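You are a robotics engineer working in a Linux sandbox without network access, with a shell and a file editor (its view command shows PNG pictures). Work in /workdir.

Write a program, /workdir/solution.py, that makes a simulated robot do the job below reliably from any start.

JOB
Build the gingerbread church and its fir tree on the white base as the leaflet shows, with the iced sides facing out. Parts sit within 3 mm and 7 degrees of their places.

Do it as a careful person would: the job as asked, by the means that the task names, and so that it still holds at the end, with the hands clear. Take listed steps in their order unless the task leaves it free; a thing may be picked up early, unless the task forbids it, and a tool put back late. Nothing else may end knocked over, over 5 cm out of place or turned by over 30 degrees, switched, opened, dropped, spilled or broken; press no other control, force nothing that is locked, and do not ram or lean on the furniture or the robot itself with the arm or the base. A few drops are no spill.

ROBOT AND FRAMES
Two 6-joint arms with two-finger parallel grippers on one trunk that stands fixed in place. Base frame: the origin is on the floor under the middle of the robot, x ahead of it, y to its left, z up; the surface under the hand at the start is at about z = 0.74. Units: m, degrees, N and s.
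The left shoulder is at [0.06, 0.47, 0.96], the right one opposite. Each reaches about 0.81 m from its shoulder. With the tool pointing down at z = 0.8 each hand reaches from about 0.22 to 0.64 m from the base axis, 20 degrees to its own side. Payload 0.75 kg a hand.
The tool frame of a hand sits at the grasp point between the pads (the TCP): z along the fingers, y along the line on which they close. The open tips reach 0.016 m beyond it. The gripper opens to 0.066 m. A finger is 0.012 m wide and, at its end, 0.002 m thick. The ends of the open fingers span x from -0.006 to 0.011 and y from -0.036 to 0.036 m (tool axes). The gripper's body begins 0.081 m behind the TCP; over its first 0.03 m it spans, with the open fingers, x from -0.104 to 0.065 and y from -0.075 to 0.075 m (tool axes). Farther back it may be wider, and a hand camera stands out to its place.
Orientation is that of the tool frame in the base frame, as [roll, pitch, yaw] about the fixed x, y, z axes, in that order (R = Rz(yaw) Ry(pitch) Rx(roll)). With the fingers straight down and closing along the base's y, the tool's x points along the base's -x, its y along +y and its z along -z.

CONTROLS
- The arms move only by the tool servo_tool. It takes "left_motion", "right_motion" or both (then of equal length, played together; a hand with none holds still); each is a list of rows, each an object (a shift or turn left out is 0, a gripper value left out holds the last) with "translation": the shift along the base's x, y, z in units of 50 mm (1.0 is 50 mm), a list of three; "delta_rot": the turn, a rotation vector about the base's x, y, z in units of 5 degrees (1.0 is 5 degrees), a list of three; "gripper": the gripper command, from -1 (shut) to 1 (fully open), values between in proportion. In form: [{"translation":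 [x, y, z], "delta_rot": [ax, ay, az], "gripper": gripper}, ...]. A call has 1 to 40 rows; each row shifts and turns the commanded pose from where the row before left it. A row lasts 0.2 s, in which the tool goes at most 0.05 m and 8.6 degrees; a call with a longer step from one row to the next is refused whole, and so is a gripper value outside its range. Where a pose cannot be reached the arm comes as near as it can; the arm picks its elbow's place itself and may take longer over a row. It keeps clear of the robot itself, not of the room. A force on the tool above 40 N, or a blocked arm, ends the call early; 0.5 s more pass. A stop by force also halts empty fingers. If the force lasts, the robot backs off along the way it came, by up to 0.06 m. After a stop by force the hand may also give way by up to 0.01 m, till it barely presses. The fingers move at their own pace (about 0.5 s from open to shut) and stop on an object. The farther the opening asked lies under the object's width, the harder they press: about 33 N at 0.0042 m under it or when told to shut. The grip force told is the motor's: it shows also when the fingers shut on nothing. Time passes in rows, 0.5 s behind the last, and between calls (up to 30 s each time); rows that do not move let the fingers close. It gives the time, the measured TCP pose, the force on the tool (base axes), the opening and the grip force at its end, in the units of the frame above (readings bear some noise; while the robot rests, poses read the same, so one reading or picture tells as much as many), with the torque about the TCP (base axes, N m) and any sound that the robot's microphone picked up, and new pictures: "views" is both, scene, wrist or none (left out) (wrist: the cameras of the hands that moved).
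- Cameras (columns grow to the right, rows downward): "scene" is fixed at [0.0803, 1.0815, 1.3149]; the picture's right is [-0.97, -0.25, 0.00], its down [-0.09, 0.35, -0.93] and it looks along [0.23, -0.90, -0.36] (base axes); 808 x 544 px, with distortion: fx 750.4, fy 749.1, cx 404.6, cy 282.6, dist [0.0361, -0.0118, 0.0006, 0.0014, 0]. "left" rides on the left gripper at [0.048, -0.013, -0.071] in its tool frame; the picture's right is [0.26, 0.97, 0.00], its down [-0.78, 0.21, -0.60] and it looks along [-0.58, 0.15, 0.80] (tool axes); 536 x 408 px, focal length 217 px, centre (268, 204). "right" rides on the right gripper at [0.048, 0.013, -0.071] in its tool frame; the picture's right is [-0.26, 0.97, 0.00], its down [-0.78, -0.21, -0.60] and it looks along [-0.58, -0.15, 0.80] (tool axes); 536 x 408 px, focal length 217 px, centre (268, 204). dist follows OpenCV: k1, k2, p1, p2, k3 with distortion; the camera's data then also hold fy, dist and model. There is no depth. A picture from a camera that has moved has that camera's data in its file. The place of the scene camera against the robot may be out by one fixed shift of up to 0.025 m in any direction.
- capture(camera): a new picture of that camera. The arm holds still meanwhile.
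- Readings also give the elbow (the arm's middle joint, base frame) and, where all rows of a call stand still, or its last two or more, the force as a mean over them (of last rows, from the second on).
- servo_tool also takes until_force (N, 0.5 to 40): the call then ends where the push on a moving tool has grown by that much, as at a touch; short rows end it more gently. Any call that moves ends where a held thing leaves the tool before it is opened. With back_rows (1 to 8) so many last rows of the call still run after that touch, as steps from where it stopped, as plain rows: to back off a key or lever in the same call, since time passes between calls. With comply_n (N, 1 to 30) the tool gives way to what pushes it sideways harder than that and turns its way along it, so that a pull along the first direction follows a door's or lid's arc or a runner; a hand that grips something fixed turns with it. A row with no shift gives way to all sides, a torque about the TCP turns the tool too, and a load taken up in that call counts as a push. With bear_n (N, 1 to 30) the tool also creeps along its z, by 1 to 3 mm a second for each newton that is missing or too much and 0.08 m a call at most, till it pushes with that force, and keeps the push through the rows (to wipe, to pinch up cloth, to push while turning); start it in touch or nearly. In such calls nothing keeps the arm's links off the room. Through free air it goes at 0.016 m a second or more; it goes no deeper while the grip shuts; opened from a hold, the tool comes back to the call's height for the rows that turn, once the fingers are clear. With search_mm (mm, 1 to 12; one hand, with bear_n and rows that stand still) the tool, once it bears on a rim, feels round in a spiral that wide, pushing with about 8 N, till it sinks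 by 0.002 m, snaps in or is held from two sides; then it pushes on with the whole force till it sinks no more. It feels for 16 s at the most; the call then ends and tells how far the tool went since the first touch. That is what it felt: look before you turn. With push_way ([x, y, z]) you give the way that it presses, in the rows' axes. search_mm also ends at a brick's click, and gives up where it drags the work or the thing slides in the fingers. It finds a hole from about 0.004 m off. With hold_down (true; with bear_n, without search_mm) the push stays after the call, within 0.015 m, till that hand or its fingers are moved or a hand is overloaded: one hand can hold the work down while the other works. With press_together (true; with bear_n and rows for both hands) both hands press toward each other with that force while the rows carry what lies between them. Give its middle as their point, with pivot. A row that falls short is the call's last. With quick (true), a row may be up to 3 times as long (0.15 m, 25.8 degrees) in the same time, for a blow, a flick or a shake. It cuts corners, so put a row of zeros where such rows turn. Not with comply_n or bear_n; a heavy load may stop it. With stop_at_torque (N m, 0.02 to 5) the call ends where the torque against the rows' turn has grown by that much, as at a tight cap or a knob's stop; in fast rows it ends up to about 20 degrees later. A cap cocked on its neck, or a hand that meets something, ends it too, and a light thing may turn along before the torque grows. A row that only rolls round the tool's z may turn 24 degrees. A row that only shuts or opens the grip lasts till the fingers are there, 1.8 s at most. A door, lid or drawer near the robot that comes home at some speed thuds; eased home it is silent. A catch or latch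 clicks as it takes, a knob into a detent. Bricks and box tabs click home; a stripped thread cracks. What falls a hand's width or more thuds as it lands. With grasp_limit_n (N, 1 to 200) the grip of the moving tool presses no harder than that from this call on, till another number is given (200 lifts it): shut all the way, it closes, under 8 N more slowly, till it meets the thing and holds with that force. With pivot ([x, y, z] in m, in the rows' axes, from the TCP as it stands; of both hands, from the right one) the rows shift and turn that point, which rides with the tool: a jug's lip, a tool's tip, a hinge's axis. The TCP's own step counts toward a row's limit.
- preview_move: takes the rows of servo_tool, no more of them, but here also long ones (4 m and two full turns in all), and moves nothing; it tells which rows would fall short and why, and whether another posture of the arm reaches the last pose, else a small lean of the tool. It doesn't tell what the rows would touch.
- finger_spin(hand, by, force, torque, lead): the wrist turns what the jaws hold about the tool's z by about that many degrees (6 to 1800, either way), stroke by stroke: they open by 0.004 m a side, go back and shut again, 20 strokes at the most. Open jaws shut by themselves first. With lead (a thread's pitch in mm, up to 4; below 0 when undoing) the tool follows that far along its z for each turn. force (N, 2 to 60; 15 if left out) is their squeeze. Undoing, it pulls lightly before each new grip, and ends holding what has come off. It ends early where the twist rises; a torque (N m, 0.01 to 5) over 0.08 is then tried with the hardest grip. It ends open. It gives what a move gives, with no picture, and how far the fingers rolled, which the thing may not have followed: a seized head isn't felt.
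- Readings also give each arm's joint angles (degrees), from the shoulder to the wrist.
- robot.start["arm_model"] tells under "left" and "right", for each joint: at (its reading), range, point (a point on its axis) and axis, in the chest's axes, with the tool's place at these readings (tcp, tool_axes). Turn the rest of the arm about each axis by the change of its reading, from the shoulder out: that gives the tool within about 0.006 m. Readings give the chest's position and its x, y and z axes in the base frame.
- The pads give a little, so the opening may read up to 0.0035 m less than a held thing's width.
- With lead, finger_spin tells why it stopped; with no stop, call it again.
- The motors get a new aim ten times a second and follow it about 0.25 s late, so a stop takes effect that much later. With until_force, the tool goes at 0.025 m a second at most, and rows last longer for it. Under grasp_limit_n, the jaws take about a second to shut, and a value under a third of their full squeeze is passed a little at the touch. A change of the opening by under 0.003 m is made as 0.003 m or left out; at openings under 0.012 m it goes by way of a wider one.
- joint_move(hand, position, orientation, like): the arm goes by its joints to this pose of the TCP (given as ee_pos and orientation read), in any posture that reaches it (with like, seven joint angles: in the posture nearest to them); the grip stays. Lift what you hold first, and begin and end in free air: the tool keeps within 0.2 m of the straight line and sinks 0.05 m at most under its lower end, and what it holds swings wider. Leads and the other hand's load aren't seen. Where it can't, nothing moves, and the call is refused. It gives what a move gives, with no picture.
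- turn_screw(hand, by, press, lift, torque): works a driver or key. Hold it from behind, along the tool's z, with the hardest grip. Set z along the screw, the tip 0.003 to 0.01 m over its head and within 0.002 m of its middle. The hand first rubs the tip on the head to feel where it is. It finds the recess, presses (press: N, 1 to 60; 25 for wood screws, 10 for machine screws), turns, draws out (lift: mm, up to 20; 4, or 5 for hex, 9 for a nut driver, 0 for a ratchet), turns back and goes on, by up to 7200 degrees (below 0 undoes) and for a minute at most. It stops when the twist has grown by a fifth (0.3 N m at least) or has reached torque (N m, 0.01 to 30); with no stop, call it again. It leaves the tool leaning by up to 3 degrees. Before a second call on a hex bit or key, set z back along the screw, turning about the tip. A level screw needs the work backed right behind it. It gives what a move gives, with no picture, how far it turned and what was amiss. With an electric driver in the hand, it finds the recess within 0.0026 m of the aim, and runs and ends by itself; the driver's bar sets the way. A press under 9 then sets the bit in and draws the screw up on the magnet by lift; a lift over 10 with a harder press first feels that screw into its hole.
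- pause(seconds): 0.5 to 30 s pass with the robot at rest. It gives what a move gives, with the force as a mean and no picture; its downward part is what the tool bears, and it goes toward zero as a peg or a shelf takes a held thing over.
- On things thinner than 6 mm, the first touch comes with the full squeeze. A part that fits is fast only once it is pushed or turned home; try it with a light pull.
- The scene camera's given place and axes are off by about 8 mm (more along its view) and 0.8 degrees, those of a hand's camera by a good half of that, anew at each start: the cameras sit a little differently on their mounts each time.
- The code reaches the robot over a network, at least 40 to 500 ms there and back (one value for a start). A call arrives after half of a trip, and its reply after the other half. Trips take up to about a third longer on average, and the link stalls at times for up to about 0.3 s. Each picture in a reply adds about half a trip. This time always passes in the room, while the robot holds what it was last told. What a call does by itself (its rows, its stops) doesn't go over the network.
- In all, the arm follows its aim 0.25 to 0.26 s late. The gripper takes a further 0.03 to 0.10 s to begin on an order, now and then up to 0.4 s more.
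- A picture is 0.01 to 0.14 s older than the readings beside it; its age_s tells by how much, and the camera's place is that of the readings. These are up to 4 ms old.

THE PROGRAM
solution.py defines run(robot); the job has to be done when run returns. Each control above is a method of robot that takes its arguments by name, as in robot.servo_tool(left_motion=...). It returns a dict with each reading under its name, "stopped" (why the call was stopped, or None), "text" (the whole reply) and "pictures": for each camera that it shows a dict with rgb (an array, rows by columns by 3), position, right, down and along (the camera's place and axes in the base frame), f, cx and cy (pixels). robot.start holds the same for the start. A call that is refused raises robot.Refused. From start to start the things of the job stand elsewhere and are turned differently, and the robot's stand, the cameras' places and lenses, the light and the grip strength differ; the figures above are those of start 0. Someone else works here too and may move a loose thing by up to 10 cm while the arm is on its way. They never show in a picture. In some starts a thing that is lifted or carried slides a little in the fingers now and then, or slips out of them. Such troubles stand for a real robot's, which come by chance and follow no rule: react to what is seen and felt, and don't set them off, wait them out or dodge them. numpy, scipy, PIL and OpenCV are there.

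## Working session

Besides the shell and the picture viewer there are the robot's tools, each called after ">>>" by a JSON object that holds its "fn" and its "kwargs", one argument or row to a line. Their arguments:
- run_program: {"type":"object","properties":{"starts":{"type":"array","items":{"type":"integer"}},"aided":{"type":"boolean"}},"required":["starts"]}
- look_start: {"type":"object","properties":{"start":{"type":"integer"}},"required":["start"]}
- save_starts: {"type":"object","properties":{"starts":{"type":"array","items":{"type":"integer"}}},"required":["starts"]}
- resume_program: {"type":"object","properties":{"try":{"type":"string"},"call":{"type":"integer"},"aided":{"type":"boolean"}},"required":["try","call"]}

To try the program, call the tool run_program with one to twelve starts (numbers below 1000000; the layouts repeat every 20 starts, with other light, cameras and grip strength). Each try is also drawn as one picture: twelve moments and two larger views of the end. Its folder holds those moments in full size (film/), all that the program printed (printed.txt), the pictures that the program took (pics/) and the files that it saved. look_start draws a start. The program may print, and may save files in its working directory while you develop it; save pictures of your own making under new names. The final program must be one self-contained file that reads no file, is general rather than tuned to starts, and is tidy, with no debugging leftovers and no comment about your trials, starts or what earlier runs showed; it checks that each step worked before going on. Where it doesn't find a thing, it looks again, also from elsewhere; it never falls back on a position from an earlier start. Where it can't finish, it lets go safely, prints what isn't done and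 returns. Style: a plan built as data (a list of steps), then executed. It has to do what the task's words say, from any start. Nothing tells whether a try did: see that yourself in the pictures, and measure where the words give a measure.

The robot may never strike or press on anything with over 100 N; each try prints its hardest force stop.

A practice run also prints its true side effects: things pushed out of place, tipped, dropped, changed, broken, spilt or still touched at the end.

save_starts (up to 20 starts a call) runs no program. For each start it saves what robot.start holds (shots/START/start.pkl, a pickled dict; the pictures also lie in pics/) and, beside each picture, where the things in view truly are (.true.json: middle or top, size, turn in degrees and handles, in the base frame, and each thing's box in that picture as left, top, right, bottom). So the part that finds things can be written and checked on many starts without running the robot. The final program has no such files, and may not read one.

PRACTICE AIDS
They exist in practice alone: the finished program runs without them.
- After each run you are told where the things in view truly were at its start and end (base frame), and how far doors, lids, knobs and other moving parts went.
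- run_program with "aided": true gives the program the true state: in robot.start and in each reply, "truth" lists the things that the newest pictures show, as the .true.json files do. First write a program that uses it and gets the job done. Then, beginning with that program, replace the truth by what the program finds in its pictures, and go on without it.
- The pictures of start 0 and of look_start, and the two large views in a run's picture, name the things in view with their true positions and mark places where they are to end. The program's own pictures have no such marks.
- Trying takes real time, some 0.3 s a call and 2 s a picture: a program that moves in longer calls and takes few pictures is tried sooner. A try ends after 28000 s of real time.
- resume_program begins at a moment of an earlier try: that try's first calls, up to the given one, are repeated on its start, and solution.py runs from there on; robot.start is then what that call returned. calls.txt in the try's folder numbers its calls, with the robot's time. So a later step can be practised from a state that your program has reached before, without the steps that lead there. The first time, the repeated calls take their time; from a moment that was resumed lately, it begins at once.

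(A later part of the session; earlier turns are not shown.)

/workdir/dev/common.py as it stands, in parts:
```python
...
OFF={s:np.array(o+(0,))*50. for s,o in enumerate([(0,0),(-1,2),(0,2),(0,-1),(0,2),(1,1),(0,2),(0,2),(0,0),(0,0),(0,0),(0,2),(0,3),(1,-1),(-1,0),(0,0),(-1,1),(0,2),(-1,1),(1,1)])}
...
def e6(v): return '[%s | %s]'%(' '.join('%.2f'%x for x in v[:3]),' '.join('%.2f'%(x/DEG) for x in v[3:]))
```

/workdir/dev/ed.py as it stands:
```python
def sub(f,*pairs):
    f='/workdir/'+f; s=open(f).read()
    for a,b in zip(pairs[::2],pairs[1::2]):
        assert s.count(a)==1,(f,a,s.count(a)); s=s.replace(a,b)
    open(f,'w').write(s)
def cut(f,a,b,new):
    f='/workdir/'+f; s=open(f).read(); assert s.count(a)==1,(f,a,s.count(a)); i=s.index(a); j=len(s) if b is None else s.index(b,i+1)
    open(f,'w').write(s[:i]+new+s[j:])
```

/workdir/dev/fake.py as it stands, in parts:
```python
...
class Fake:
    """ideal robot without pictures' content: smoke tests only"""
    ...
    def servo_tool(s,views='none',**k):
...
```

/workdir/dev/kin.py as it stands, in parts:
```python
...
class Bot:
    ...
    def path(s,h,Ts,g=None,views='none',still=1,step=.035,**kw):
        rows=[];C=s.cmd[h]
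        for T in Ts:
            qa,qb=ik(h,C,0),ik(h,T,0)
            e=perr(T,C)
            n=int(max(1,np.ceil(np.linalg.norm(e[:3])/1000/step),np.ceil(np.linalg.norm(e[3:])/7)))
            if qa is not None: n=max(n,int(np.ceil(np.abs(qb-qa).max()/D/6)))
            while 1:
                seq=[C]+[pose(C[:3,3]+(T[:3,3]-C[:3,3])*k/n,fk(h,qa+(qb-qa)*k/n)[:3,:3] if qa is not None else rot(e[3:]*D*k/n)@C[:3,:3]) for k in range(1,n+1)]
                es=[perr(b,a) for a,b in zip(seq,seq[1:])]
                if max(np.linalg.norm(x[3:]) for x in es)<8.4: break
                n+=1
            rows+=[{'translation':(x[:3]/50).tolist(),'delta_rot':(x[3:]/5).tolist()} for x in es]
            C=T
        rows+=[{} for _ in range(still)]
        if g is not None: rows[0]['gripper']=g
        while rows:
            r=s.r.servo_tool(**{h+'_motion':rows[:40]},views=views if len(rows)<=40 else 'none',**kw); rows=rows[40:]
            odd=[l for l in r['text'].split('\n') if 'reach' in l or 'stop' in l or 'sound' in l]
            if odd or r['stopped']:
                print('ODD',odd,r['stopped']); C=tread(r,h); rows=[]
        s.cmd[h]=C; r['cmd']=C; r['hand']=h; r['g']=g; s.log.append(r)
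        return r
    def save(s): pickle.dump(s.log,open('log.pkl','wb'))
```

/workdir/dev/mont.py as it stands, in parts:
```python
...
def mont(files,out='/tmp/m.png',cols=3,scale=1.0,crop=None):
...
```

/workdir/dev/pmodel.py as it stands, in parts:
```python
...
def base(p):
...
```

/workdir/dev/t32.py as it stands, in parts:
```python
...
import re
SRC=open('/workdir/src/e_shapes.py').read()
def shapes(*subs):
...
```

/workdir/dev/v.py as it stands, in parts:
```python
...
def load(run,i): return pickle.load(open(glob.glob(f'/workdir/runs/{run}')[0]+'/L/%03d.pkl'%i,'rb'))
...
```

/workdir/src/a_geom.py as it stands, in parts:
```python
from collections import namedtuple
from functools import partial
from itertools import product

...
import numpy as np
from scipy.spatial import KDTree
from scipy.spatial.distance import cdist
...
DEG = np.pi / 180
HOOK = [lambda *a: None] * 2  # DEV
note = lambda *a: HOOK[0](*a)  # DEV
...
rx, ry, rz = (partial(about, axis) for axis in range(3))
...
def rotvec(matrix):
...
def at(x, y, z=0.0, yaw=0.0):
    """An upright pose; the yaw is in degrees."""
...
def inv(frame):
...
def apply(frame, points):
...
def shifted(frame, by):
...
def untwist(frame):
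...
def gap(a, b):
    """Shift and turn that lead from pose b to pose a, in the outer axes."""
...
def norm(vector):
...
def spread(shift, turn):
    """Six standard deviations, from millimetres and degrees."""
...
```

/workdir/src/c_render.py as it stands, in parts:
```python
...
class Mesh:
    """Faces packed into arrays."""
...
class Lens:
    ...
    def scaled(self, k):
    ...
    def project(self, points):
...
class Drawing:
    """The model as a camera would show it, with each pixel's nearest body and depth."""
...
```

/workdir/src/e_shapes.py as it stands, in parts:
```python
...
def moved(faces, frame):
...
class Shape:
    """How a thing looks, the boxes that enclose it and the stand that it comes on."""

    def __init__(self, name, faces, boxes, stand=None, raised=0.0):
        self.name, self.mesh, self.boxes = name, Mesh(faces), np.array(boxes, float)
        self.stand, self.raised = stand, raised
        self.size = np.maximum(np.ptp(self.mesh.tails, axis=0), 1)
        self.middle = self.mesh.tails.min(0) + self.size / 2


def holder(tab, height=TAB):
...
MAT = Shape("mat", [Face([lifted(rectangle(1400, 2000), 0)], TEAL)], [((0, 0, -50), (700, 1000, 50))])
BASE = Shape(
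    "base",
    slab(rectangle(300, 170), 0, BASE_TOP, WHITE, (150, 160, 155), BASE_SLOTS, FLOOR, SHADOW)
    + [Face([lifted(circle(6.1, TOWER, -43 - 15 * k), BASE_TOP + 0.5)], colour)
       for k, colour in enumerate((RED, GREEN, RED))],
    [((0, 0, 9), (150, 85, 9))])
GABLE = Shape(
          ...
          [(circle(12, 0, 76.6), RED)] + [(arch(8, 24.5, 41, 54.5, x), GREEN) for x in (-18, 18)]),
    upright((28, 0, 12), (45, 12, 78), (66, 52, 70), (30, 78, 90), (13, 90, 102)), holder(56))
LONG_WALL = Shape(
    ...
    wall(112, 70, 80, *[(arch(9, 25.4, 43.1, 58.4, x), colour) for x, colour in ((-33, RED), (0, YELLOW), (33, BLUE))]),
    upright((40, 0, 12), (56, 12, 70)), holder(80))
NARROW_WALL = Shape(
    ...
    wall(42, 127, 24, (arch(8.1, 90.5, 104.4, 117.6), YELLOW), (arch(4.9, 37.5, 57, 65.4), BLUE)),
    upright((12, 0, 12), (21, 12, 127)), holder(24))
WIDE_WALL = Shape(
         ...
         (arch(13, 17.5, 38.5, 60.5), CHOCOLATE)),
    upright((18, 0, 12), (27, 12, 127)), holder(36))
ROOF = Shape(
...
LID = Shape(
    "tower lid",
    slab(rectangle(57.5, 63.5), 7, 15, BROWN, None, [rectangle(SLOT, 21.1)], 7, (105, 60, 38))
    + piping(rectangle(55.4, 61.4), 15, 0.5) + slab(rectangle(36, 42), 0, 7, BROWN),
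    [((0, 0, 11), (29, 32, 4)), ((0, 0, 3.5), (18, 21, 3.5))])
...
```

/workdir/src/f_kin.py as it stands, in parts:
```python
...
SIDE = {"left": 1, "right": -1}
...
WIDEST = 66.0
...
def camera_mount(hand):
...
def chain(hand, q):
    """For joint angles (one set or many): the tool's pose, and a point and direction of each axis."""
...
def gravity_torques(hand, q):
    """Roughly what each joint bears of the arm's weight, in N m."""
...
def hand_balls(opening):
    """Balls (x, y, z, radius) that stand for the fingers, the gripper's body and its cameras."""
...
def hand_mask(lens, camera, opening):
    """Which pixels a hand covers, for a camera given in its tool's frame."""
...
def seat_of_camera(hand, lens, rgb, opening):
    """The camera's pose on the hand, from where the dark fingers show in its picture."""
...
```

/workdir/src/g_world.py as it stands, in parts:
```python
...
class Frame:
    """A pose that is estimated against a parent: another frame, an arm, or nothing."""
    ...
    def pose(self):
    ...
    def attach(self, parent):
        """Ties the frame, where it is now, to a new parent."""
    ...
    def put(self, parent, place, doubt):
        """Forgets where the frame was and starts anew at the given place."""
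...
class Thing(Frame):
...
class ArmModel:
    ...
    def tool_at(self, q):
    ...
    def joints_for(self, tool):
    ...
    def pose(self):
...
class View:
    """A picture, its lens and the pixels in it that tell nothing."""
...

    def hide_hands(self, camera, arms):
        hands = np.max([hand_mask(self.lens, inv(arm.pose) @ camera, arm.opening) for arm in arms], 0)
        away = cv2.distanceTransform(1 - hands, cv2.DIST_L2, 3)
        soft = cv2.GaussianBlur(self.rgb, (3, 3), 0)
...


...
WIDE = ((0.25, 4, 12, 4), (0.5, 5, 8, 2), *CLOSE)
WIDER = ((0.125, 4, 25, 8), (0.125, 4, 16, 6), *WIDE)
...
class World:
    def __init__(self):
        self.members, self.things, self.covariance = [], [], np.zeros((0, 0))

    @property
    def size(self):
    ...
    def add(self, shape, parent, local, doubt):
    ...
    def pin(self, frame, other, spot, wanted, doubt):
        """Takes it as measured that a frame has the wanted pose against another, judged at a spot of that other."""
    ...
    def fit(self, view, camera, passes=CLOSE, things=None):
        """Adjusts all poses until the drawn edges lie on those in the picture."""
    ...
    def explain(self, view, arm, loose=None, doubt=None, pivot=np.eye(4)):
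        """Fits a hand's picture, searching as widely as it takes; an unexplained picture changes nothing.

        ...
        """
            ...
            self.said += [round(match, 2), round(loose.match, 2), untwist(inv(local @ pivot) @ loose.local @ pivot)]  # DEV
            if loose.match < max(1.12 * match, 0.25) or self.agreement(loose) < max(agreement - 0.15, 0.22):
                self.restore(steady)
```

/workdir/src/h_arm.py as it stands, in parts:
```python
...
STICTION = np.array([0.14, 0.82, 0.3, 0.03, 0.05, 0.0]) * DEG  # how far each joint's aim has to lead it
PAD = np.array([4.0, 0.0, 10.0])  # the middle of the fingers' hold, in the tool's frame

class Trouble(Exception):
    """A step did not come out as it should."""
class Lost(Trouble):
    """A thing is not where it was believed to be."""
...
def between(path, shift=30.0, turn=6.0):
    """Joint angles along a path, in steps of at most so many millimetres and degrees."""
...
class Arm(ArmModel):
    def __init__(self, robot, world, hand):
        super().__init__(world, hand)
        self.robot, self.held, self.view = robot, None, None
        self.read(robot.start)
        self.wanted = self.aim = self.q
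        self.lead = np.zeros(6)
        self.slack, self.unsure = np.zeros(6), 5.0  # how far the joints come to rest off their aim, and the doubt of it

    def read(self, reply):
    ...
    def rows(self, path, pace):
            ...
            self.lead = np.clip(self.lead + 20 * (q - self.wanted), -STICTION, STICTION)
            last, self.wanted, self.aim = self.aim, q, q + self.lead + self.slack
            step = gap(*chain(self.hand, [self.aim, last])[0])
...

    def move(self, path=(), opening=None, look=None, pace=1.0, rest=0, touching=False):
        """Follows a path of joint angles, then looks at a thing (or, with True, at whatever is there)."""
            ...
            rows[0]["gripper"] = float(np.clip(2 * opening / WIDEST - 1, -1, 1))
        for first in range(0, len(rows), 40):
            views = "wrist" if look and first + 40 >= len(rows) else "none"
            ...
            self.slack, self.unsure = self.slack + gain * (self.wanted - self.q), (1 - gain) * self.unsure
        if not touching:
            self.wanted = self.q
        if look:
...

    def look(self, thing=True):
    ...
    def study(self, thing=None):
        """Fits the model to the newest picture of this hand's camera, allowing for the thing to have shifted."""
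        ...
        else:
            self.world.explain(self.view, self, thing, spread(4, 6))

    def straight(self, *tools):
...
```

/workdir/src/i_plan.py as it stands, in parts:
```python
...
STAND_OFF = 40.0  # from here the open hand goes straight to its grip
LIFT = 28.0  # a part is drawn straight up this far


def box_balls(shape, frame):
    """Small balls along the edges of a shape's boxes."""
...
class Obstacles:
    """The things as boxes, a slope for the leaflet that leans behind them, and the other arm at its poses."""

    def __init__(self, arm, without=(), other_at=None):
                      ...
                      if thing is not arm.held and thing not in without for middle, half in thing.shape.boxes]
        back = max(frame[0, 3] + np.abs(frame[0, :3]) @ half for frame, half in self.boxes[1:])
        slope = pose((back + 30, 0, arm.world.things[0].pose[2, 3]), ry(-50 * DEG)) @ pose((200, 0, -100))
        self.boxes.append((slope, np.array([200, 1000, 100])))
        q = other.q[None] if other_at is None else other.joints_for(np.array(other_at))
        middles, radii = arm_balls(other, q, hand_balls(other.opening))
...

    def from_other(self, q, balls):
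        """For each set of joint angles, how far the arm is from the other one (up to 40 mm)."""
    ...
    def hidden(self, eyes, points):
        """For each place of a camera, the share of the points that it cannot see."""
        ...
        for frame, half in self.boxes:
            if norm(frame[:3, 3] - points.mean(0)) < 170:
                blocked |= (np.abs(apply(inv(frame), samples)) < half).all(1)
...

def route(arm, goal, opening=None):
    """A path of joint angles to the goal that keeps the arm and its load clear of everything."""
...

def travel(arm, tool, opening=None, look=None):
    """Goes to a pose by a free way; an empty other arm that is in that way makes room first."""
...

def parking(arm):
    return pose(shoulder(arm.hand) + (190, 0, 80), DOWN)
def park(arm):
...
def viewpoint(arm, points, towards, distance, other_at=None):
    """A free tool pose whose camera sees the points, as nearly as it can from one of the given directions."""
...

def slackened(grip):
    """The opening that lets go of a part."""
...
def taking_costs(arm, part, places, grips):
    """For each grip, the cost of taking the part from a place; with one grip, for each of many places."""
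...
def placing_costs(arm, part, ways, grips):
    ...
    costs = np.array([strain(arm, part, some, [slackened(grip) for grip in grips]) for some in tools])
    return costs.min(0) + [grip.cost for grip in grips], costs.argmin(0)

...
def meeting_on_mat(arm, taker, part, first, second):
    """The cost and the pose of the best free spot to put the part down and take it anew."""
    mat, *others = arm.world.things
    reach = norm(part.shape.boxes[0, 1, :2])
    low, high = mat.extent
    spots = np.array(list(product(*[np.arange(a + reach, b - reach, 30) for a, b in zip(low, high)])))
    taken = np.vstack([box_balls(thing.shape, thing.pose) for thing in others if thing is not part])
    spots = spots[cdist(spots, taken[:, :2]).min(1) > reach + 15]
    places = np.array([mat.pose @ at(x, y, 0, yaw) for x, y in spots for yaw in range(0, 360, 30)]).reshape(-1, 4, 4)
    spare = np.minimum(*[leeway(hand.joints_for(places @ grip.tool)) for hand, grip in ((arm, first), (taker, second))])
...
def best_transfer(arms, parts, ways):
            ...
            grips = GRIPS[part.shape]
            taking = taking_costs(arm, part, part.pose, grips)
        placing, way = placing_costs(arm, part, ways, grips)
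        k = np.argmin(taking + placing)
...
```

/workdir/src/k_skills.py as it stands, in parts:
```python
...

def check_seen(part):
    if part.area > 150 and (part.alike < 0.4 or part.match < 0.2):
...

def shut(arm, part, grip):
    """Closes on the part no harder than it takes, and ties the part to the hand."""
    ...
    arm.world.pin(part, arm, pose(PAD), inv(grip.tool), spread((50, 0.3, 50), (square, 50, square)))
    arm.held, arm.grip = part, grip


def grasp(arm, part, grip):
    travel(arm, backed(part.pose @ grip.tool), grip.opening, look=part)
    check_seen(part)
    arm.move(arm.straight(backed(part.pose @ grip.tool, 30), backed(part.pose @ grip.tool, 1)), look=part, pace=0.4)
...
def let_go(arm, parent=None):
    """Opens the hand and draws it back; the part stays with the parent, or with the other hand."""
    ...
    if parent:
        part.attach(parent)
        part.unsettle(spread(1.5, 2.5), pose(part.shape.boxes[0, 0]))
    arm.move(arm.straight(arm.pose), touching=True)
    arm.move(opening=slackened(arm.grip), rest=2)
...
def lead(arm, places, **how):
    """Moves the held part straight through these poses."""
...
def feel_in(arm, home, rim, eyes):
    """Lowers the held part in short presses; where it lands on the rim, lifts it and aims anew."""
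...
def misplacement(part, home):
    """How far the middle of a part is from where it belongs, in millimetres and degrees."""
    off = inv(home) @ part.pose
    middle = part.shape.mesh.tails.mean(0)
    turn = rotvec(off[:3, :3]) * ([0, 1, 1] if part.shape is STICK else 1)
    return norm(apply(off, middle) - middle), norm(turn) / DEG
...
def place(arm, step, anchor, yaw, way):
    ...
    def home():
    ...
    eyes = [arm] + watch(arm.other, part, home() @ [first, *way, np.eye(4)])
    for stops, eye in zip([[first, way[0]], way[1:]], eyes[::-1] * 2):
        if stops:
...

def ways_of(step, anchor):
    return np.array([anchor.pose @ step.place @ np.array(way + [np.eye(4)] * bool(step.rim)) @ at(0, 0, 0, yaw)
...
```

```bash
cd /workdir/dev && python3 - <<'E'
from harness import *
arms,_,_=pickle.load(open('/workdir/runs/015_start13/state05.pkl','rb')); print(arms[0].reply['text'])
E
python3 - <<'E'
from ed import *
sub('src/h_arm.py','''PAD = np''','''SAG = np.array([0, -0.175, -0.07, -0.6, -0.5, 0]) * DEG  # and how much farther for each N m that it bears
PAD = np''',
'''        self.wanted = self.aim = self.q
        self.lead = np.zeros(6)
        self.slack, self.unsure = np.zeros(6), 5.0  # how far the joints come to rest off their aim, and the doubt of it
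''','''        self.halt()

    def halt(self):
        """Takes the arm to be at rest where it is."""
        self.wanted, self.lead = self.q, np.zeros(6)
        self.aim, self.unsure = self.q + SAG * gravity_torques(self.hand, self.q), 20.0  # the command, and its doubt
''','q, q + self.lead + self.slack','q, q + self.lead + SAG * gravity_torques(self.hand, q)',
'self.robot, self.held, self.view = robot, None, None','self.robot, self.other, self.view = robot, None, None\n        self.held, self.grip, self.failed = None, None, []  # failed: the grips of attempts that went wrong')
cut('src/h_arm.py','''        for first in range(0, len(rows), 40):''','''        if not touching:
            self.wanted''','''        while rows:
            some, rows = rows[:40], rows[40:]
            views = "wrist" if look and not rows else "none"
            self.read(self.robot.servo_tool(**{self.hand + "_motion": some}, views=views))
            short = not rows and norm(gap(*chain(self.hand, [self.wanted, self.q])[0])[:3]) > 18
            stopped = short or self.reply["stopped"] or "commanded pose" in self.reply["text"]
            if stopped:
                note("STOP", short, self.reply["stopped"], self.reply["text"][:300])  # DEV
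                self.halt()
            if self.held and self.squeeze < 1.5:
                raise Lost(self.held, "slipped out of the fingers")
            if stopped:
                raise Trouble(f"the {self.hand} arm was stopped")
        HOOK[1](self, len(path), pace, touching)  # DEV
        if len(path) and not touching:
            gain = self.unsure / (self.unsure + 1 + 6 * pace)
            self.aim, self.unsure = self.aim - gain * (self.wanted - self.q), (1 - gain) * self.unsure
''')
sub('src/h_arm.py','''        else:
            self.world.explain(self.view, self, thing, spread(4, 6))''','''        elif thing and thing.parent.shape is MAT:
            self.world.explain(self.view, self, thing, spread((15, 15, 0), (0, 0, 10)))
        else:
            self.world.explain(self.view, self, thing, spread(4, 6))''')
sub('src/g_world.py','loose.match < max(1.12 * match, 0.25)','loose.match < max(match + 0.09, 0.3)',
'''        self.members, self.things, self.covariance = [], [], np.zeros((0, 0))
''','''        self.members, self.covariance = [], np.zeros((0, 0))
        self.things, self.missing = [], []  # those whose places are known, and those still to be found
''')
sub('src/i_plan.py','''    """The things as boxes, a slope for the leaflet that leans behind them, and the other arm at its poses."""''','''    """The things and the robot's stand as boxes, a slope for the leaflet behind them, and the other arm."""''',
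'''        back = max(frame[0, 3] + np.abs(frame[0, :3]) @ half for frame, half in self.boxes[1:])
        slope = pose((back + 30, 0, arm.world.things[0].pose[2, 3]), ry(-50 * DEG)) @ pose((200, 0, -100))
        self.boxes.append((slope, np.array([200, 1000, 100])))
''','''        mat = arm.world.things[0].pose
        back = max([450] + [frame[0, 3] + np.abs(frame[0, :3]) @ half for frame, half in self.boxes[1:]])
        self.boxes.append((mat @ pose((back + 30, 0, 0), ry(-50 * DEG)) @ pose((200, 0, -100)), (200, 1000, 100)))
        self.boxes.append(ROBOT_STAND)
        if arm.world.missing:
            self.boxes.append((mat, (1000, 1000, TALLEST)))
''','''LIFT = 28.0  # a part is drawn straight up this far
''','''LIFT = 28.0  # a part is drawn straight up this far
TALLEST = 130.0  # a part that is not yet found may reach this high anywhere
ROBOT_STAND = at(-18, 0, 632), (200, 1000, 200)
''','if norm(frame[:3, 3] - points.mean(0)) < 170:','if norm(frame[:3, 3] - points.mean(0)) < 170 and max(half) < 200:')
cut('src/i_plan.py','def travel(','def parking','''def make_room(arm, q):
    """Parks the other arm if it is empty and in the way of these joint angles."""
    if not arm.other.held and Obstacles(arm).from_other(q, hand_balls(WIDEST)).min() < (40 if arm.held else 25):
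        park(arm.other)


def travel(arm, tool, opening=None, look=None):
    """Goes to a pose by a free way."""
    goal = arm.joints_for(tool)
    make_room(arm, between([arm.wanted, goal], 40, 20))
    arm.move(route(arm, goal, opening), opening, look)


''')
sub('src/i_plan.py','''    mat, *others = arm.world.things
    reach = norm(part.shape.boxes[0, 1, :2])
    low, high = mat.extent
    spots = np.array(list(product(*[np.arange(a + reach, b - reach, 30) for a, b in zip(low, high)])))
    taken = np.vstack([box_balls(thing.shape, thing.pose) for thing in others if thing is not part])
    spots = spots[cdist(spots, taken[:, :2]).min(1) > reach + 15]
''','''    mat, *others = arm.world.things
    reach = norm(part.shape.size[:2]) / 2
    taken = np.vstack([box_balls(thing.shape, thing.pose)[:, :2] for thing in others if thing is not part])
    spots = np.array(list(product(*[np.arange(a + 20, b - 20, 25) for a, b in zip(taken.min(0), taken.max(0))])))
    spots = spots[(Delaunay(taken).find_simplex(spots) >= 0) & (cdist(spots, taken).min(1) > reach + 12)]
''','''            taking = taking_costs(arm, part, part.pose, grips)
        placing''','''            taking = taking_costs(arm, part, part.pose, grips) + mistrust(arm, grips)
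        placing''','''    return costs.min(0) + [grip.cost for grip in grips], costs.argmin(0)''','''    return costs.min(0) + [grip.cost for grip in grips] + mistrust(arm, grips), costs.argmin(0)''',
'''def slackened(''','''def mistrust(arm, grips):
    """A cost for each grip that is like those with which the arm has failed."""
    return np.array([sum(1.5 * np.exp(-(norm(rotvec(grip.tool[:3, :3].T @ bad.tool[:3, :3])) / 0.4) ** 2)
                         for bad in arm.failed) for grip in grips])


def slackened(''')
sub('src/a_geom.py','import KDTree','import Delaunay, KDTree')
E
cat > ../src/j_find.py <<'E'
from i_plan import *  # DEV

# ---------------------------------------------------------------- finding the things
# Pictures are laid over each other as a map of where the mat is covered; each patch is then tried for what it is.

CELL = 2.5
GROUND = np.dstack(np.meshgrid(np.arange(150, 800, CELL), np.arange(-800, 800, CELL)))

Shot = namedtuple("Shot", "arm q view")
Sighting = namedtuple("Sighting", "merit share thing place camera")


def camera_of(shot):
    return shot.arm.tool_at(shot.q) @ shot.arm.camera.local


def bare_mat(view):
    """The pixels that show the mat."""
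    hues, own = hue(cv2.GaussianBlur(view.rgb.astype(np.float32), (5, 5), 0)), hue(np.array(TEAL))
    for _ in range(3):
        own = np.median(np.vstack([own, hues[(np.linalg.norm(hues - own, axis=2) < 0.2) & ~view.hidden]]), 0)
    return np.linalg.norm(hues - own, axis=2) < 0.17


def cover_map(shots, level):
    """The ground from above: 1 where the pictures show a thing just over the mat, -1 for the mat, 0 if unseen."""
    votes, points = 0, np.dstack([GROUND, np.full(GROUND.shape[:2], level + TAB)])
    for shot in shots:
        near = apply(inv(camera_of(shot)), points)
        image = np.dstack([1 - 2 * bare_mat(shot.view), np.ones_like(shot.view.hidden)]) * ~shot.view.hidden[..., None]
        laid = cv2.remap(image.astype(np.float32), shot.view.lens.project(near).astype(np.float32), None, cv2.INTER_LINEAR)
        votes = votes + laid * (300 / np.linalg.norm(near, axis=2, keepdims=True)) ** 4
    return (votes[..., 0] / (votes[..., 1] + 0.02)).astype(np.float32)


def footprint(shape, place, origin, size):
    """The cells of a map with this origin and size that a shape covers."""
    cells = np.zeros(size, np.uint8)
    for middle, half in shape.boxes:
        corners = apply(place, middle + half * list(product((-1, 1), repeat=3)))[:, :2]
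        cv2.fillConvexPoly(cells, cv2.convexHull(np.rint((corners - origin) / CELL).astype(np.int32)), 1)
    return cells


def likeness(cover, shape):
    """For each cell, how well the shape's footprint fits there (up to 2), and at which yaw."""
    half, yaws, scores = int(norm(shape.size[:2]) / 2 / CELL) + 10, np.arange(0, 180, 6), []
    for yaw in yaws:
        inside = np.max([footprint(own, at(0, 0, 0, yaw), -half * CELL, (2 * half + 1,) * 2)
                         for own in (shape, shape.stand) if own], 0)
        around = cv2.dilate(inside, np.ones((9, 9), np.uint8)) - inside
        scores.append(cv2.filter2D(cover, -1, inside / inside.sum() - around / around.sum(), borderType=cv2.BORDER_CONSTANT))
    return np.max(scores, 0), yaws[np.argmax(scores, 0)]


def set_out(thing, place, doubt):
    """Enters a thing, with its stand, as found at a place on the mat."""
    world, shape = thing.world, thing.shape
    parent = world.things[0]
    if shape.stand:
        parent = world.add(shape.stand, parent, inv(parent.pose) @ place, doubt)
        doubt = spread((0.4, 0.3, 0.1), (0.7, 0.1, 0.5))
    thing.put(parent, place @ at(0, 0, shape.raised), doubt)
    world.things.append(thing)


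def sighting(thing, place, shots, play):
    """Tries a thing at a place on the pictures that would show most of it, with this play in the cameras' poses."""
    trial = World()
    mat = trial.add(MAT, None, thing.world.things[0].pose, spread(0.1, 0.01))
    twin = Thing(trial, thing.shape, mat, place, spread(1, 1))
    set_out(twin, place, spread((6, 6, 0.1), (0.1, 0.1, 10)))

    def shown(shot):
        drawing = Drawing(shot.view.lens.scaled(0.25), camera_of(shot), [(t.mesh, t.pose) for t in trial.things], 1)
        return (drawing.owner > 0) & (cv2.resize(shot.view.hidden.astype(np.uint8), drawing.owner.shape[::-1]) == 0)

    found, due, camera = 0.0, 40.0, None
    for shot in sorted(shots, key=lambda shot: -shown(shot).sum())[:3]:
        if shown(shot).sum() > 20:
            camera = Frame(trial, None, camera_of(shot), play)
            view = shot.view.cropped(4 * np.argwhere(shown(shot)), 48)
            trial.fit(view, camera, WIDE if thing.shape is not BASE else WIDER[:2] + WIDER)
            found += sum(t.match * t.edges for t in trial.things)
            due += sum(t.edges for t in trial.things)
    return Sighting(found - 0.35 * due, found / due, thing, trial.things[1].pose, camera and camera.pose)


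def glance(arm, spot, toward, distance):
    """Takes a picture of a spot on the mat from a given side, if the arm can."""
    tool = viewpoint(arm, apply(arm.world.things[0].pose, [(*spot, 20)]), [toward], distance, [parking(arm.other)])
    if tool is None:
        return []
    travel(arm, tool, WIDEST, look=True)
    return [Shot(arm, arm.q, arm.view)]


def sight_base(arm, base):
    """Looks for the base with one hand's camera; its known shape tells how far that arm is out."""
    world = arm.world
    for x, y in ((450, 0), (400, 120), (520, 60), (400, 350), (300, 0), (450, -150)):
        shots = glance(arm, (x, y * SIDE[arm.hand]), (-0.3, 0.3 * SIDE[arm.hand], 1), 330)
        seen = best_sighting([base], shots, spread(10, 4)) if shots else None
        if seen and seen.share > 0.45:
            if base in world.missing:
                world.missing.remove(base)
                set_out(base, seen.place, spread((60, 60, 0.1), (0.05, 0.05, 15)))
            for doubt in (spread(15, 3), spread(4, 1)):
                world.pin(base, arm.camera, *[inv(seen.camera) @ seen.place] * 2, doubt)
            return arm.study()
    raise Trouble(f"the {arm.hand} hand's camera does not find the base")
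E
python3 - <<'E'
from ed import *
sub('src/g_world.py','''    def hide_hands(''','''    def cropped(self, pixels, margin):
        """The part of the view around these pixels (row, column), in whole blocks of eight."""
        top, left = np.maximum(pixels.min(0) - margin, 0) // 8 * 8
        bottom, right = np.minimum(pixels.max(0) + margin, self.hidden.shape) // 8 * 8
        part = copy(self)
        part.rgb, part.hidden = self.rgb[top:bottom, left:right], self.hidden[top:bottom, left:right]
        part.lens = Lens(self.lens.f, *(self.lens.centre - (left, top)), right - left, bottom - top)
        return part

    def hide_hands(''')
sub('src/a_geom.py','from functools','from copy import copy\nfrom functools')
E
cat > t41.py <<'E'
from common import *
from j_find import *
ims=[]
for s in range(20):
    st=pickle.load(open(f'/workdir/shots/{s}/start.pkl','rb')); h=['left','right'][s%2]; v=View(st['pictures'][h]); v.hidden=hand_mask(v.lens,camera_mount(h),66)>0
    b=bare_mat(v); im=v.rgb.copy(); im[b]=im[b]*.4+np.array([150,0,150]); ims+=[cv2.resize(v.rgb[:300],None,fx=.37,fy=.37,interpolation=cv2.INTER_AREA),cv2.resize(im[:300],None,fx=.37,fy=.37,interpolation=cv2.INTER_AREA)]
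mont(ims,cols=8)
E
python3 t41.py
```

```text
time: 307.2
left_ee_pos: [0.5046, 0.0404, 0.88]
left_orientation: [-156.3, -33.5, -129.4]
left_wrist_force: [-1.9, 1.8, 1.7]
left_ft_torque: [0.03, -0.01, -0.05]
left_grip_width: 0.0659
left_grip_force: 0.0
left_joint angles: [33.9, 45.1, 0.0, 63.8, 41.8, 54.6, 71.7]
left_elbow: [0.271, 0.328, 1.1301]
right_ee_pos: [0.4372, -0.0397, 0.8934]
right_orientation: [-167.7, 83.3, -160.5]
right_wrist_force: [4.1, 8.0, -6.8]
right_ft_torque: [-0.04, 0.15, 0.17]
right_grip_width: 0.0177
right_grip_force: 0.1
right_joint angles: [66.0, 42.3, 0.0, 96.4, -110.1, 64.9, 140.0]
right_elbow: [0.1599, -0.245, 1.1422]
right joints allow a turn about the tool's z of: [30.0, -310.0]
chest position: [0.0001, 0.0, 0.9601]
chest axes: [[1.0, 0.0, 0.0], [0.0, 1.0, 0.0], [0.0, 0.0, 1.0]]
```

View /tmp/m.png

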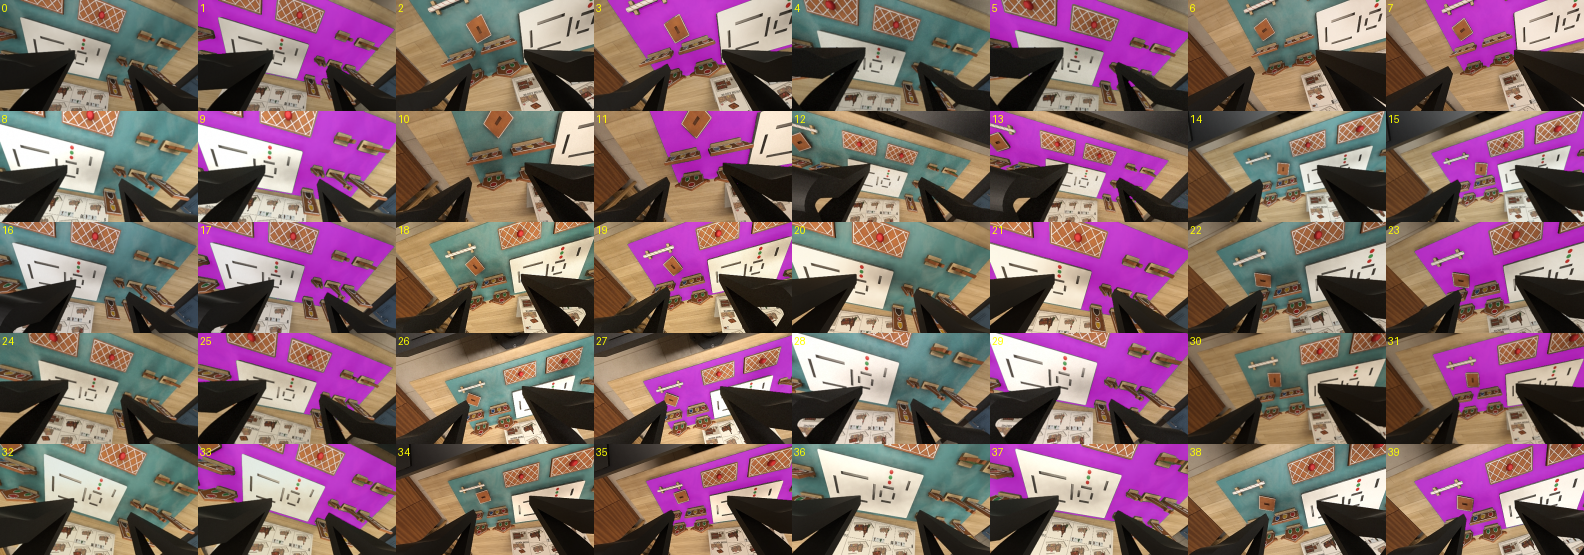

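```bash
cd /workdir/dev && python3 - <<'E'
from ed import *
cut('src/j_find.py','def glance(',None,'''def sightings(sought, shots, play):
    """Yields for each unexplained patch, the likeliest first, what explains it best; sought may shrink meanwhile."""
    mat = sought[0].world.things[0]
    cover = cover_map(shots, mat.pose[2, 3])
    maps = {shape: likeness(cover, shape) for shape in {thing.shape for thing in sought}}
    settled = np.zeros(cover.shape, np.uint8)
    while sought:
        for thing in mat.world.things[1:]:
            if thing.parent is mat and thing not in sought:
                settled |= footprint(thing.shape, thing.pose, GROUND[0, 0], cover.shape)
        best = np.max([maps[thing.shape][0] for thing in sought], 0) * (1 - settled)
        if best.max() < 0.6:
            return
        patch = np.linalg.norm(GROUND - GROUND.reshape(-1, 2)[best.argmax()], axis=2) < 20
        options = []
        for shape, thing in {thing.shape: thing for thing in sought}.items():
            scores, yaws = (layer[patch] for layer in maps[shape])
            k = scores.argmax()
            turns = (0, 90) if shape is LID else (0, 180) if shape.sided else (0,)
            if scores[k] > 0.75 * best.max():
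                options += [sighting(thing, mat.pose @ at(*GROUND[patch][k], 0, yaws[k] + turn), shots, play)
                            for turn in turns]
        settled |= patch
        note("patch", GROUND[patch].mean(0), float(best.max()), *[(o.thing.name, int(o.merit), o.share) for o in sorted(options, key=lambda o: -o.merit)[:3]])  # DEV
        yield max(options, key=lambda option: option.merit)


def glance(arm, spot, toward, distance):
    """Takes a picture of a spot on the mat from a given side, if the arm can."""
    tool = viewpoint(arm, apply(arm.world.things[0].pose, [(*spot, 20)]), [toward], distance, [parking(arm.other)])
    if tool is None:
        return []
    travel(arm, tool, WIDEST, look=True)
    return [Shot(arm, arm.q, arm.view)]


def sight_base(arm, base):
    """Looks for the base with one hand's camera; its known shape tells how far that arm is out."""
    world = arm.world
    for x, y in ((450, 0), (400, 120), (520, 60), (400, 350), (300, 0), (450, -150)):
        shots = glance(arm, (x, y * SIDE[arm.hand]), (-0.3, 0.3 * SIDE[arm.hand], 1), 330)
        for seen in islice(sightings([base], shots, spread(10, 4)), 3 * len(shots)):
            if seen.share > SURE:
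                if base in world.missing:
                    world.missing.remove(base)
                    set_out(base, seen.place, spread((60, 60, 0.1), (0.05, 0.05, 15)))
                for doubt in (spread(15, 3), spread(4, 1)):
                    world.pin(base, arm.camera, *[inv(seen.camera) @ seen.place] * 2, doubt)
                return arm.study()
    raise Trouble(f"the {arm.hand} hand's camera does not find the base")
''')
sub('src/j_find.py','CELL = 2.5\n','SURE = 0.42  # the share of its edges by which a thing counts as found\nCELL = 2.5\n')
sub('src/a_geom.py','import product','import islice, product')
sub('src/e_shapes.py','stand=None, raised=0.0):','stand=None, raised=0.0, sided=False):','self.stand, self.raised = stand, raised','self.stand, self.raised, self.sided = stand, raised, sided',
'it and the stand that it comes on."""','it, the stand that it comes on, and if it has a front."""',
'(150, 85, 9))])','(150, 85, 9))], sided=True)','holder(56))','holder(56), sided=True)','holder(80))','holder(80), sided=True)','holder(24))','holder(24), sided=True)','holder(36))','holder(36), sided=True)')
E
cat > t42.py <<'E'
from harness import *
from j_find import *
import j_find
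from fake import Fake
HOOK[0]=lambda *a:print('  ',*map(fmt,a))
for s in map(int,sys.argv[1:]):
    r=Fake(s); w=World(); A=[Arm(r,w,h) for h in SIDE]; A[0].other,A[1].other=A[::-1]; mat=w.add(MAT,None,at(0,0,748),spread((.01,.01,4),.02)); base=Thing(w,BASE,mat,np.eye(4),spread(1,1)); w.missing=[base]
    for a in A:
        a.camera.put(a,a.pose@seat_of_camera(a.hand,a.view.lens,a.view.rgb,66),spread(1,.4)); a.view.hide_hands(a.camera.pose,A)
        it=iter([[Shot(a,a.q,a.view)]]); j_find.glance=lambda *x:next(it,[]); t=time.time()
        try: sight_base(a,base); print(s,a.hand,e6(gap(base.pose,at(*(OFF[s]+(460,-50,750)),-90))),'%.2f'%base.match,'%.1fs'%(time.time()-t))
        except Trouble as e: print(s,e)
E
python3 t42.py 0 1 2 3 4 5 6 7 8 9 > /tmp/a & python3 t42.py 10 11 12 13 14 15 16 17 18 19 | grep -v patch; wait; cat /tmp/a
```

```text
10 left [-4.71 -1.82 -2.21 | 0.00 -0.00 -0.62] 0.79 0.9s
10 the right hand's camera does not find the base
11 left [-1.65 5.94 -1.99 | 0.01 -0.01 2.61] 0.93 0.7s
11 right [-5.53 -1.03 -2.30 | 0.01 -0.00 1.26] 0.79 0.8s
12 left [-3.30 -0.39 -2.23 | -0.00 0.00 -1.48] 0.98 0.8s
12 right [-2.10 3.51 -1.82 | -0.01 0.00 0.06] 0.84 0.7s
13 left [18.82 13.82 -1.36 | 0.00 0.01 2.15] 0.78 0.8s
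13 the right hand's camera does not find the base
14 left [3.13 3.84 -1.92 | -0.00 0.00 0.04] 0.99 0.8s
14 the right hand's camera does not find the base
15 left [4.53 9.07 -1.80 | 0.00 0.01 1.06] 0.87 0.7s
15 right [0.06 0.37 -2.12 | 0.00 0.01 -1.11] 1.00 0.8s
16 left [-5.64 -12.56 -1.75 | 0.01 -0.01 -4.19] 0.99 0.8s
16 right [7.11 -0.35 0.53 | 0.01 -0.01 0.49] 1.00 0.8s
17 left [7.08 5.00 -1.53 | -0.00 0.01 -0.90] 0.82 0.8s
17 right [-0.26 -3.90 -3.29 | 0.00 0.01 -1.48] 0.76 1.1s
18 left [9.35 6.96 -1.50 | 0.00 0.01 2.49] 0.99 0.9s
18 right [0.40 -0.28 -1.28 | 0.00 0.01 -2.89] 1.00 0.8s
19 left [-11.62 -20.04 -1.78 | -0.00 0.01 -5.58] 0.91 1.0s
19 right [-9.32 -6.24 2.69 | 0.00 0.03 -4.43] 0.74 0.8s
   patch [450.  -47.5] 0.91 base 820 0.97 base 306 0.60
0 left [-3.75 -4.54 -1.81 | 0.00 0.00 -1.88] 1.00 0.8s
   patch [475. -60.] 0.75 base 448 0.87 base 265 0.69
0 right [-0.37 -1.29 -1.42 | 0.00 0.00 -1.62] 0.92 0.8s
   patch [407.5  50. ] 1.02 base 726 0.92 base 107 0.44
1 left [-3.80 -2.37 -1.94 | 0.00 -0.00 -1.37] 0.95 0.8s
   patch [405.  30.] 0.78 base 749 0.91 base -364 0.00
1 right [0.23 4.07 -0.89 | -0.00 -0.00 -0.03] 0.94 0.8s
   patch [457.5  52.5] 0.87 base 587 0.87 base 224 0.56
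2 left [-6.74 -0.27 -2.41 | 0.00 -0.00 0.59] 0.90 0.8s
   patch [ 350. -450.] 0.65 base -515 0.00 base -580 0.00
   patch [ 330. -450.] 0.64 base -517 0.00 base -583 0.00
   patch [ 655.  -137.5] 0.62 base -315 0.01 base -366 0.00
2 the right hand's camera does not find the base
   patch [437.5 -92.5] 0.93 base 444 0.75 base 23 0.37
3 left [15.93 11.41 -1.59 | 0.00 0.02 0.70] 0.80 0.8s
   patch [ 457.5 -107.5] 1.00 base 752 0.92 base -341 0.02
3 right [6.30 -0.09 -2.03 | 0.00 0.02 -1.95] 0.94 0.7s
   patch [467.5  50. ] 0.96 base 986 0.96 base 294 0.55
4 left [-6.18 -1.63 -2.52 | -0.00 -0.01 1.21] 0.99 0.8s
   patch [430.  45.] 0.81 base 679 0.93 base 55 0.41
4 right [-5.04 0.59 -1.76 | -0.00 -0.01 1.85] 0.96 0.7s
   patch [447.5  67.5] 0.85 base -471 0.02 base -520 0.02
   patch [495.  -5.] 0.84 base 477 0.76 base 96 0.43
5 left [5.94 4.73 -1.67 | -0.00 0.01 -0.60] 0.80 1.1s
   patch [ 420. -515.] 0.63 base -570 0.01 base -603 0.00
   patch [ 440. -515.] 0.60 base -584 0.00 base -591 0.00
5 the right hand's camera does not find the base
   patch [475.  65.] 0.87 base 445 0.91 base 99 0.47
6 left [-10.64 -2.91 -2.51 | 0.00 -0.02 0.53] 0.95 0.7s
   patch [457.5  50. ] 0.92 base 641 0.90 base 239 0.60
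6 right [-8.89 3.08 -1.38 | 0.00 -0.02 1.10] 0.93 0.8s
   patch [447.5  40. ] 1.02 base 771 0.95 base 249 0.56
7 left [1.69 10.88 -2.18 | -0.01 0.01 0.66] 0.98 0.8s
   patch [447.5  60. ] 0.75 base 390 0.81 base 168 0.56
7 right [-2.79 5.01 -3.46 | -0.01 0.01 0.70] 0.85 0.7s
   patch [450.  -52.5] 1.00 base 824 0.92 base 221 0.51
8 left [3.09 5.16 -2.04 | -0.00 0.01 0.45] 0.95 0.8s
   patch [ 380. -585.] 0.74 base -630 0.00 base -668 0.00
   patch [415.  -62.5] 0.69 base 598 0.88 base -36 0.32
8 right [1.96 5.20 -1.10 | -0.00 0.01 1.34] 0.91 1.1s
   patch [445. -60.] 0.87 base 606 0.80 base 180 0.51
9 left [-2.24 2.34 -2.11 | -0.00 0.00 -2.08] 0.82 0.9s
   patch [447.5 -52.5] 1.14 base 571 0.80 base 82 0.42
9 right [0.98 4.69 -1.90 | -0.00 0.01 0.60] 0.83 0.8s
```

```bash
cd /workdir/dev && python3 - <<'E'
from ed import *
cut('src/j_find.py','def sight_base(',None,'''def sight_base(arm, base):
    """Looks for the base with one hand's camera; its known shape tells how far that arm is out."""
    world, side = arm.world, SIDE[arm.hand]
    arm.view.hide_hands(arm.camera.pose, (arm, arm.other))
    for spot in (None, (450, 0), (400, 120 * side), (520, 60 * side), (400, 350 * side), (300, 0), (450, -150 * side)):
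        shots = glance(arm, spot, (-0.3, 0.3 * side, 1), 330) if spot else [Shot(arm, arm.q, arm.view)]
        for seen in islice(sightings([base], shots, spread(10, 4)), 3 * len(shots)):
            if seen.share > 0.7:
                if base in world.missing:
                    set_out(base, seen.place, spread((60, 60, 0.1), (0.05, 0.05, 15)))
                for doubt in (spread(15, 3), spread(4, 1)):
                    world.pin(base, arm.camera, *[inv(seen.camera) @ seen.place] * 2, doubt)
                arm.study()
                return shots
    raise Trouble(f"the {arm.hand} hand's camera does not find the base")


def stations(shots, level):
    """Spots spread evenly over the mat as far as these pictures show it."""
    bare = cv2.erode((cover_map(shots, level) < -0.3).astype(np.uint8), np.ones((7, 7), np.uint8))
    low, high = np.percentile(GROUND[bare > 0], (0.5, 99.5), axis=0)
    xs, ys = (np.linspace(a, b, 2 * int((b - a) / 230) + 3)[1::2] for a, b in zip(low, high))
    return [(x, y) for k, y in enumerate(ys) for x in xs[::(-1) ** k]]


def search(arms, spots):
    """Looks at these spots, from one side after another, until nothing is missing."""
    world, shots = arms[0].world, []
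    for x, y, distance in ((-0.45, 0.1, 240), (0.1, 0.6, 220), (-0.9, -0.3, 220)):
        if not world.missing:
            break
        for spot in spots:
            arm = max(arms, key=lambda arm: SIDE[arm.hand] * spot[1])
            shots += glance(arm, spot, (x, y * SIDE[arm.hand], 1), distance)
        for seen in islice(sightings(world.missing, shots, spread(3, 0.6)), 8 * len(shots)):
            if seen.share > SURE:
                set_out(seen.thing, seen.place, spread((3, 3, 0.1), (0.1, 0.1, 2)))
        for arm, q, view in shots[-len(spots):]:
            now, arm.q = arm.q, q
            world.explain(view, arm)
            arm.q = now
    return shots


def take_stock(arms, shapes):
    """Finds the base and one part for each of the shapes."""
    world = arms[0].world
    mat = world.add(MAT, None, at(0, 0, 748), spread((0.01, 0.01, 4), 0.02))
    world.missing += [Thing(world, shape, mat, np.eye(4), spread(1, 1)) for shape in (BASE, *shapes)]
    base, shots = world.missing[0], []
    for arm in arms:
        arm.camera.put(arm, arm.pose @ seat_of_camera(arm.hand, arm.view.lens, arm.view.rgb, arm.opening), spread(1, 0.4))
    for arm in arms:
        arm.look()
        shots += sight_base(arm, base)
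    base.placed = True
    for _ in range(2):
        world.spots = stations(shots, mat.pose[2, 3])
        shots += search(arms, world.spots)
''')
sub('src/j_find.py','''    arm.view.hide_hands(arm.camera.pose, (arm, arm.other))
''','','''    world.things.append(thing)
''','''    world.things.append(thing)
    world.missing.remove(thing)
''','''    twin = Thing(trial, thing.shape, mat, place, spread(1, 1))
    set_out(twin, place,''','''    trial.missing.append(Thing(trial, thing.shape, mat, place, spread(1, 1)))
    set_out(trial.missing[0], place,''',
'''        yield max(options, key=lambda option: option.merit)
''','''        seen = max(options, key=lambda option: option.merit)
        turned = sighting(seen.thing, seen.place @ at(0, 0, 0, 180), shots, play)
        yield max(seen, turned, key=lambda option: option.merit)
''')
sub('src/g_world.py','''and those still to be found
''','''and those still to be found
        self.spots = []  # where to look to see the whole mat
''')
cut('src/k_skills.py','def check_seen','def shut','''def check_seen(thing):
    if thing.area > 150 and thing.alike < (0.45 if thing.match > 0.15 else 0.8):
        raise Lost(thing, "is not where it was")


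def squeezed(part, arm):
    """The part as it looks in the grip: a little thinner between the fingers."""
    axis, middle = inv(part.local)[:3, 1], part.shape.middle
    thinner = np.eye(3) - (0.02 + 0.0006 * arm.squeeze) * np.outer(axis, axis)
    return Mesh(moved(part.shape.mesh.faces, pose(middle, thinner) @ pose(-middle)))


''')
sub('src/k_skills.py','arm.held, arm.grip = part, grip','arm.held, part.mesh = part, squeezed(part, arm)',
'''def grasp(arm, part, grip):
''','''def grasp(arm, part, grip):
    arm.grip = grip
''','''    park(arm.other)
    grasp(''','''    make_room(arm, arm.joints_for(shifted(part.pose @ grip.tool, [0 * UP, LIFT * UP])))
    grasp(''','''        part.attach(parent)
''','''        part.attach(parent)
        part.mesh = part.shape.mesh
''','''    middle = part.shape.mesh.tails.mean(0)
''','''    middle = part.shape.middle
''')
cut('src/k_skills.py','''    for stops, eye in zip([[first''','def ways_of','''    lead(arm, home() @ [first, way[0]], pace=0.35)
    eyes[-1].look(part)
    check_seen(anchor)
    if way[1:] or step.loose:
        lead(arm, home() @ way[-2:], pace=0.35, look=part)
    note("above", untwist(inv(home()) @ part.pose))  # DEV
    if step.loose:
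        lay_on(arm, home, eyes)
    else:
        feel_in(arm, lambda: home() @ pose(rotation=way[-1][:3, :3]), step.rim, eyes)
    let_go(arm, anchor)
    if max(misplacement(part, home())) > 1.5:
        eyes[-1].look(part)
    note("PLACED", part.name, untwist(inv(home()) @ part.pose), misplacement(part, home()))  # DEV
    check_seen(part)
    shift, angle = misplacement(part, home())
    if shift > (2.1 if step.loose else 3.5) or angle > 6:
        raise Trouble(f"the {part.name} sits {shift:.0f} mm and {angle:.0f} degrees off")
    if not step.loose:
        arm.world.pin(part, anchor, step.place, step.place @ turn, spread((0.5, 0.5, 0.2), (0.7, 0.3, 1)))
    part.placed = True


''')
E
sed -n '/^def feel_in/,/^def pass_on/p' ../src/k_skills.py | head -5
```

```text
def feel_in(arm, home, rim, eyes):
    """Lowers the held part in short presses; where it lands on the rim, lifts it and aims anew."""
    part, chance = arm.held, np.random.default_rng(0)
    firm = 6.5 + 0.9 * arm.grip.bite  # newtons felt plus millimetres of lag that mean it goes no deeper
```

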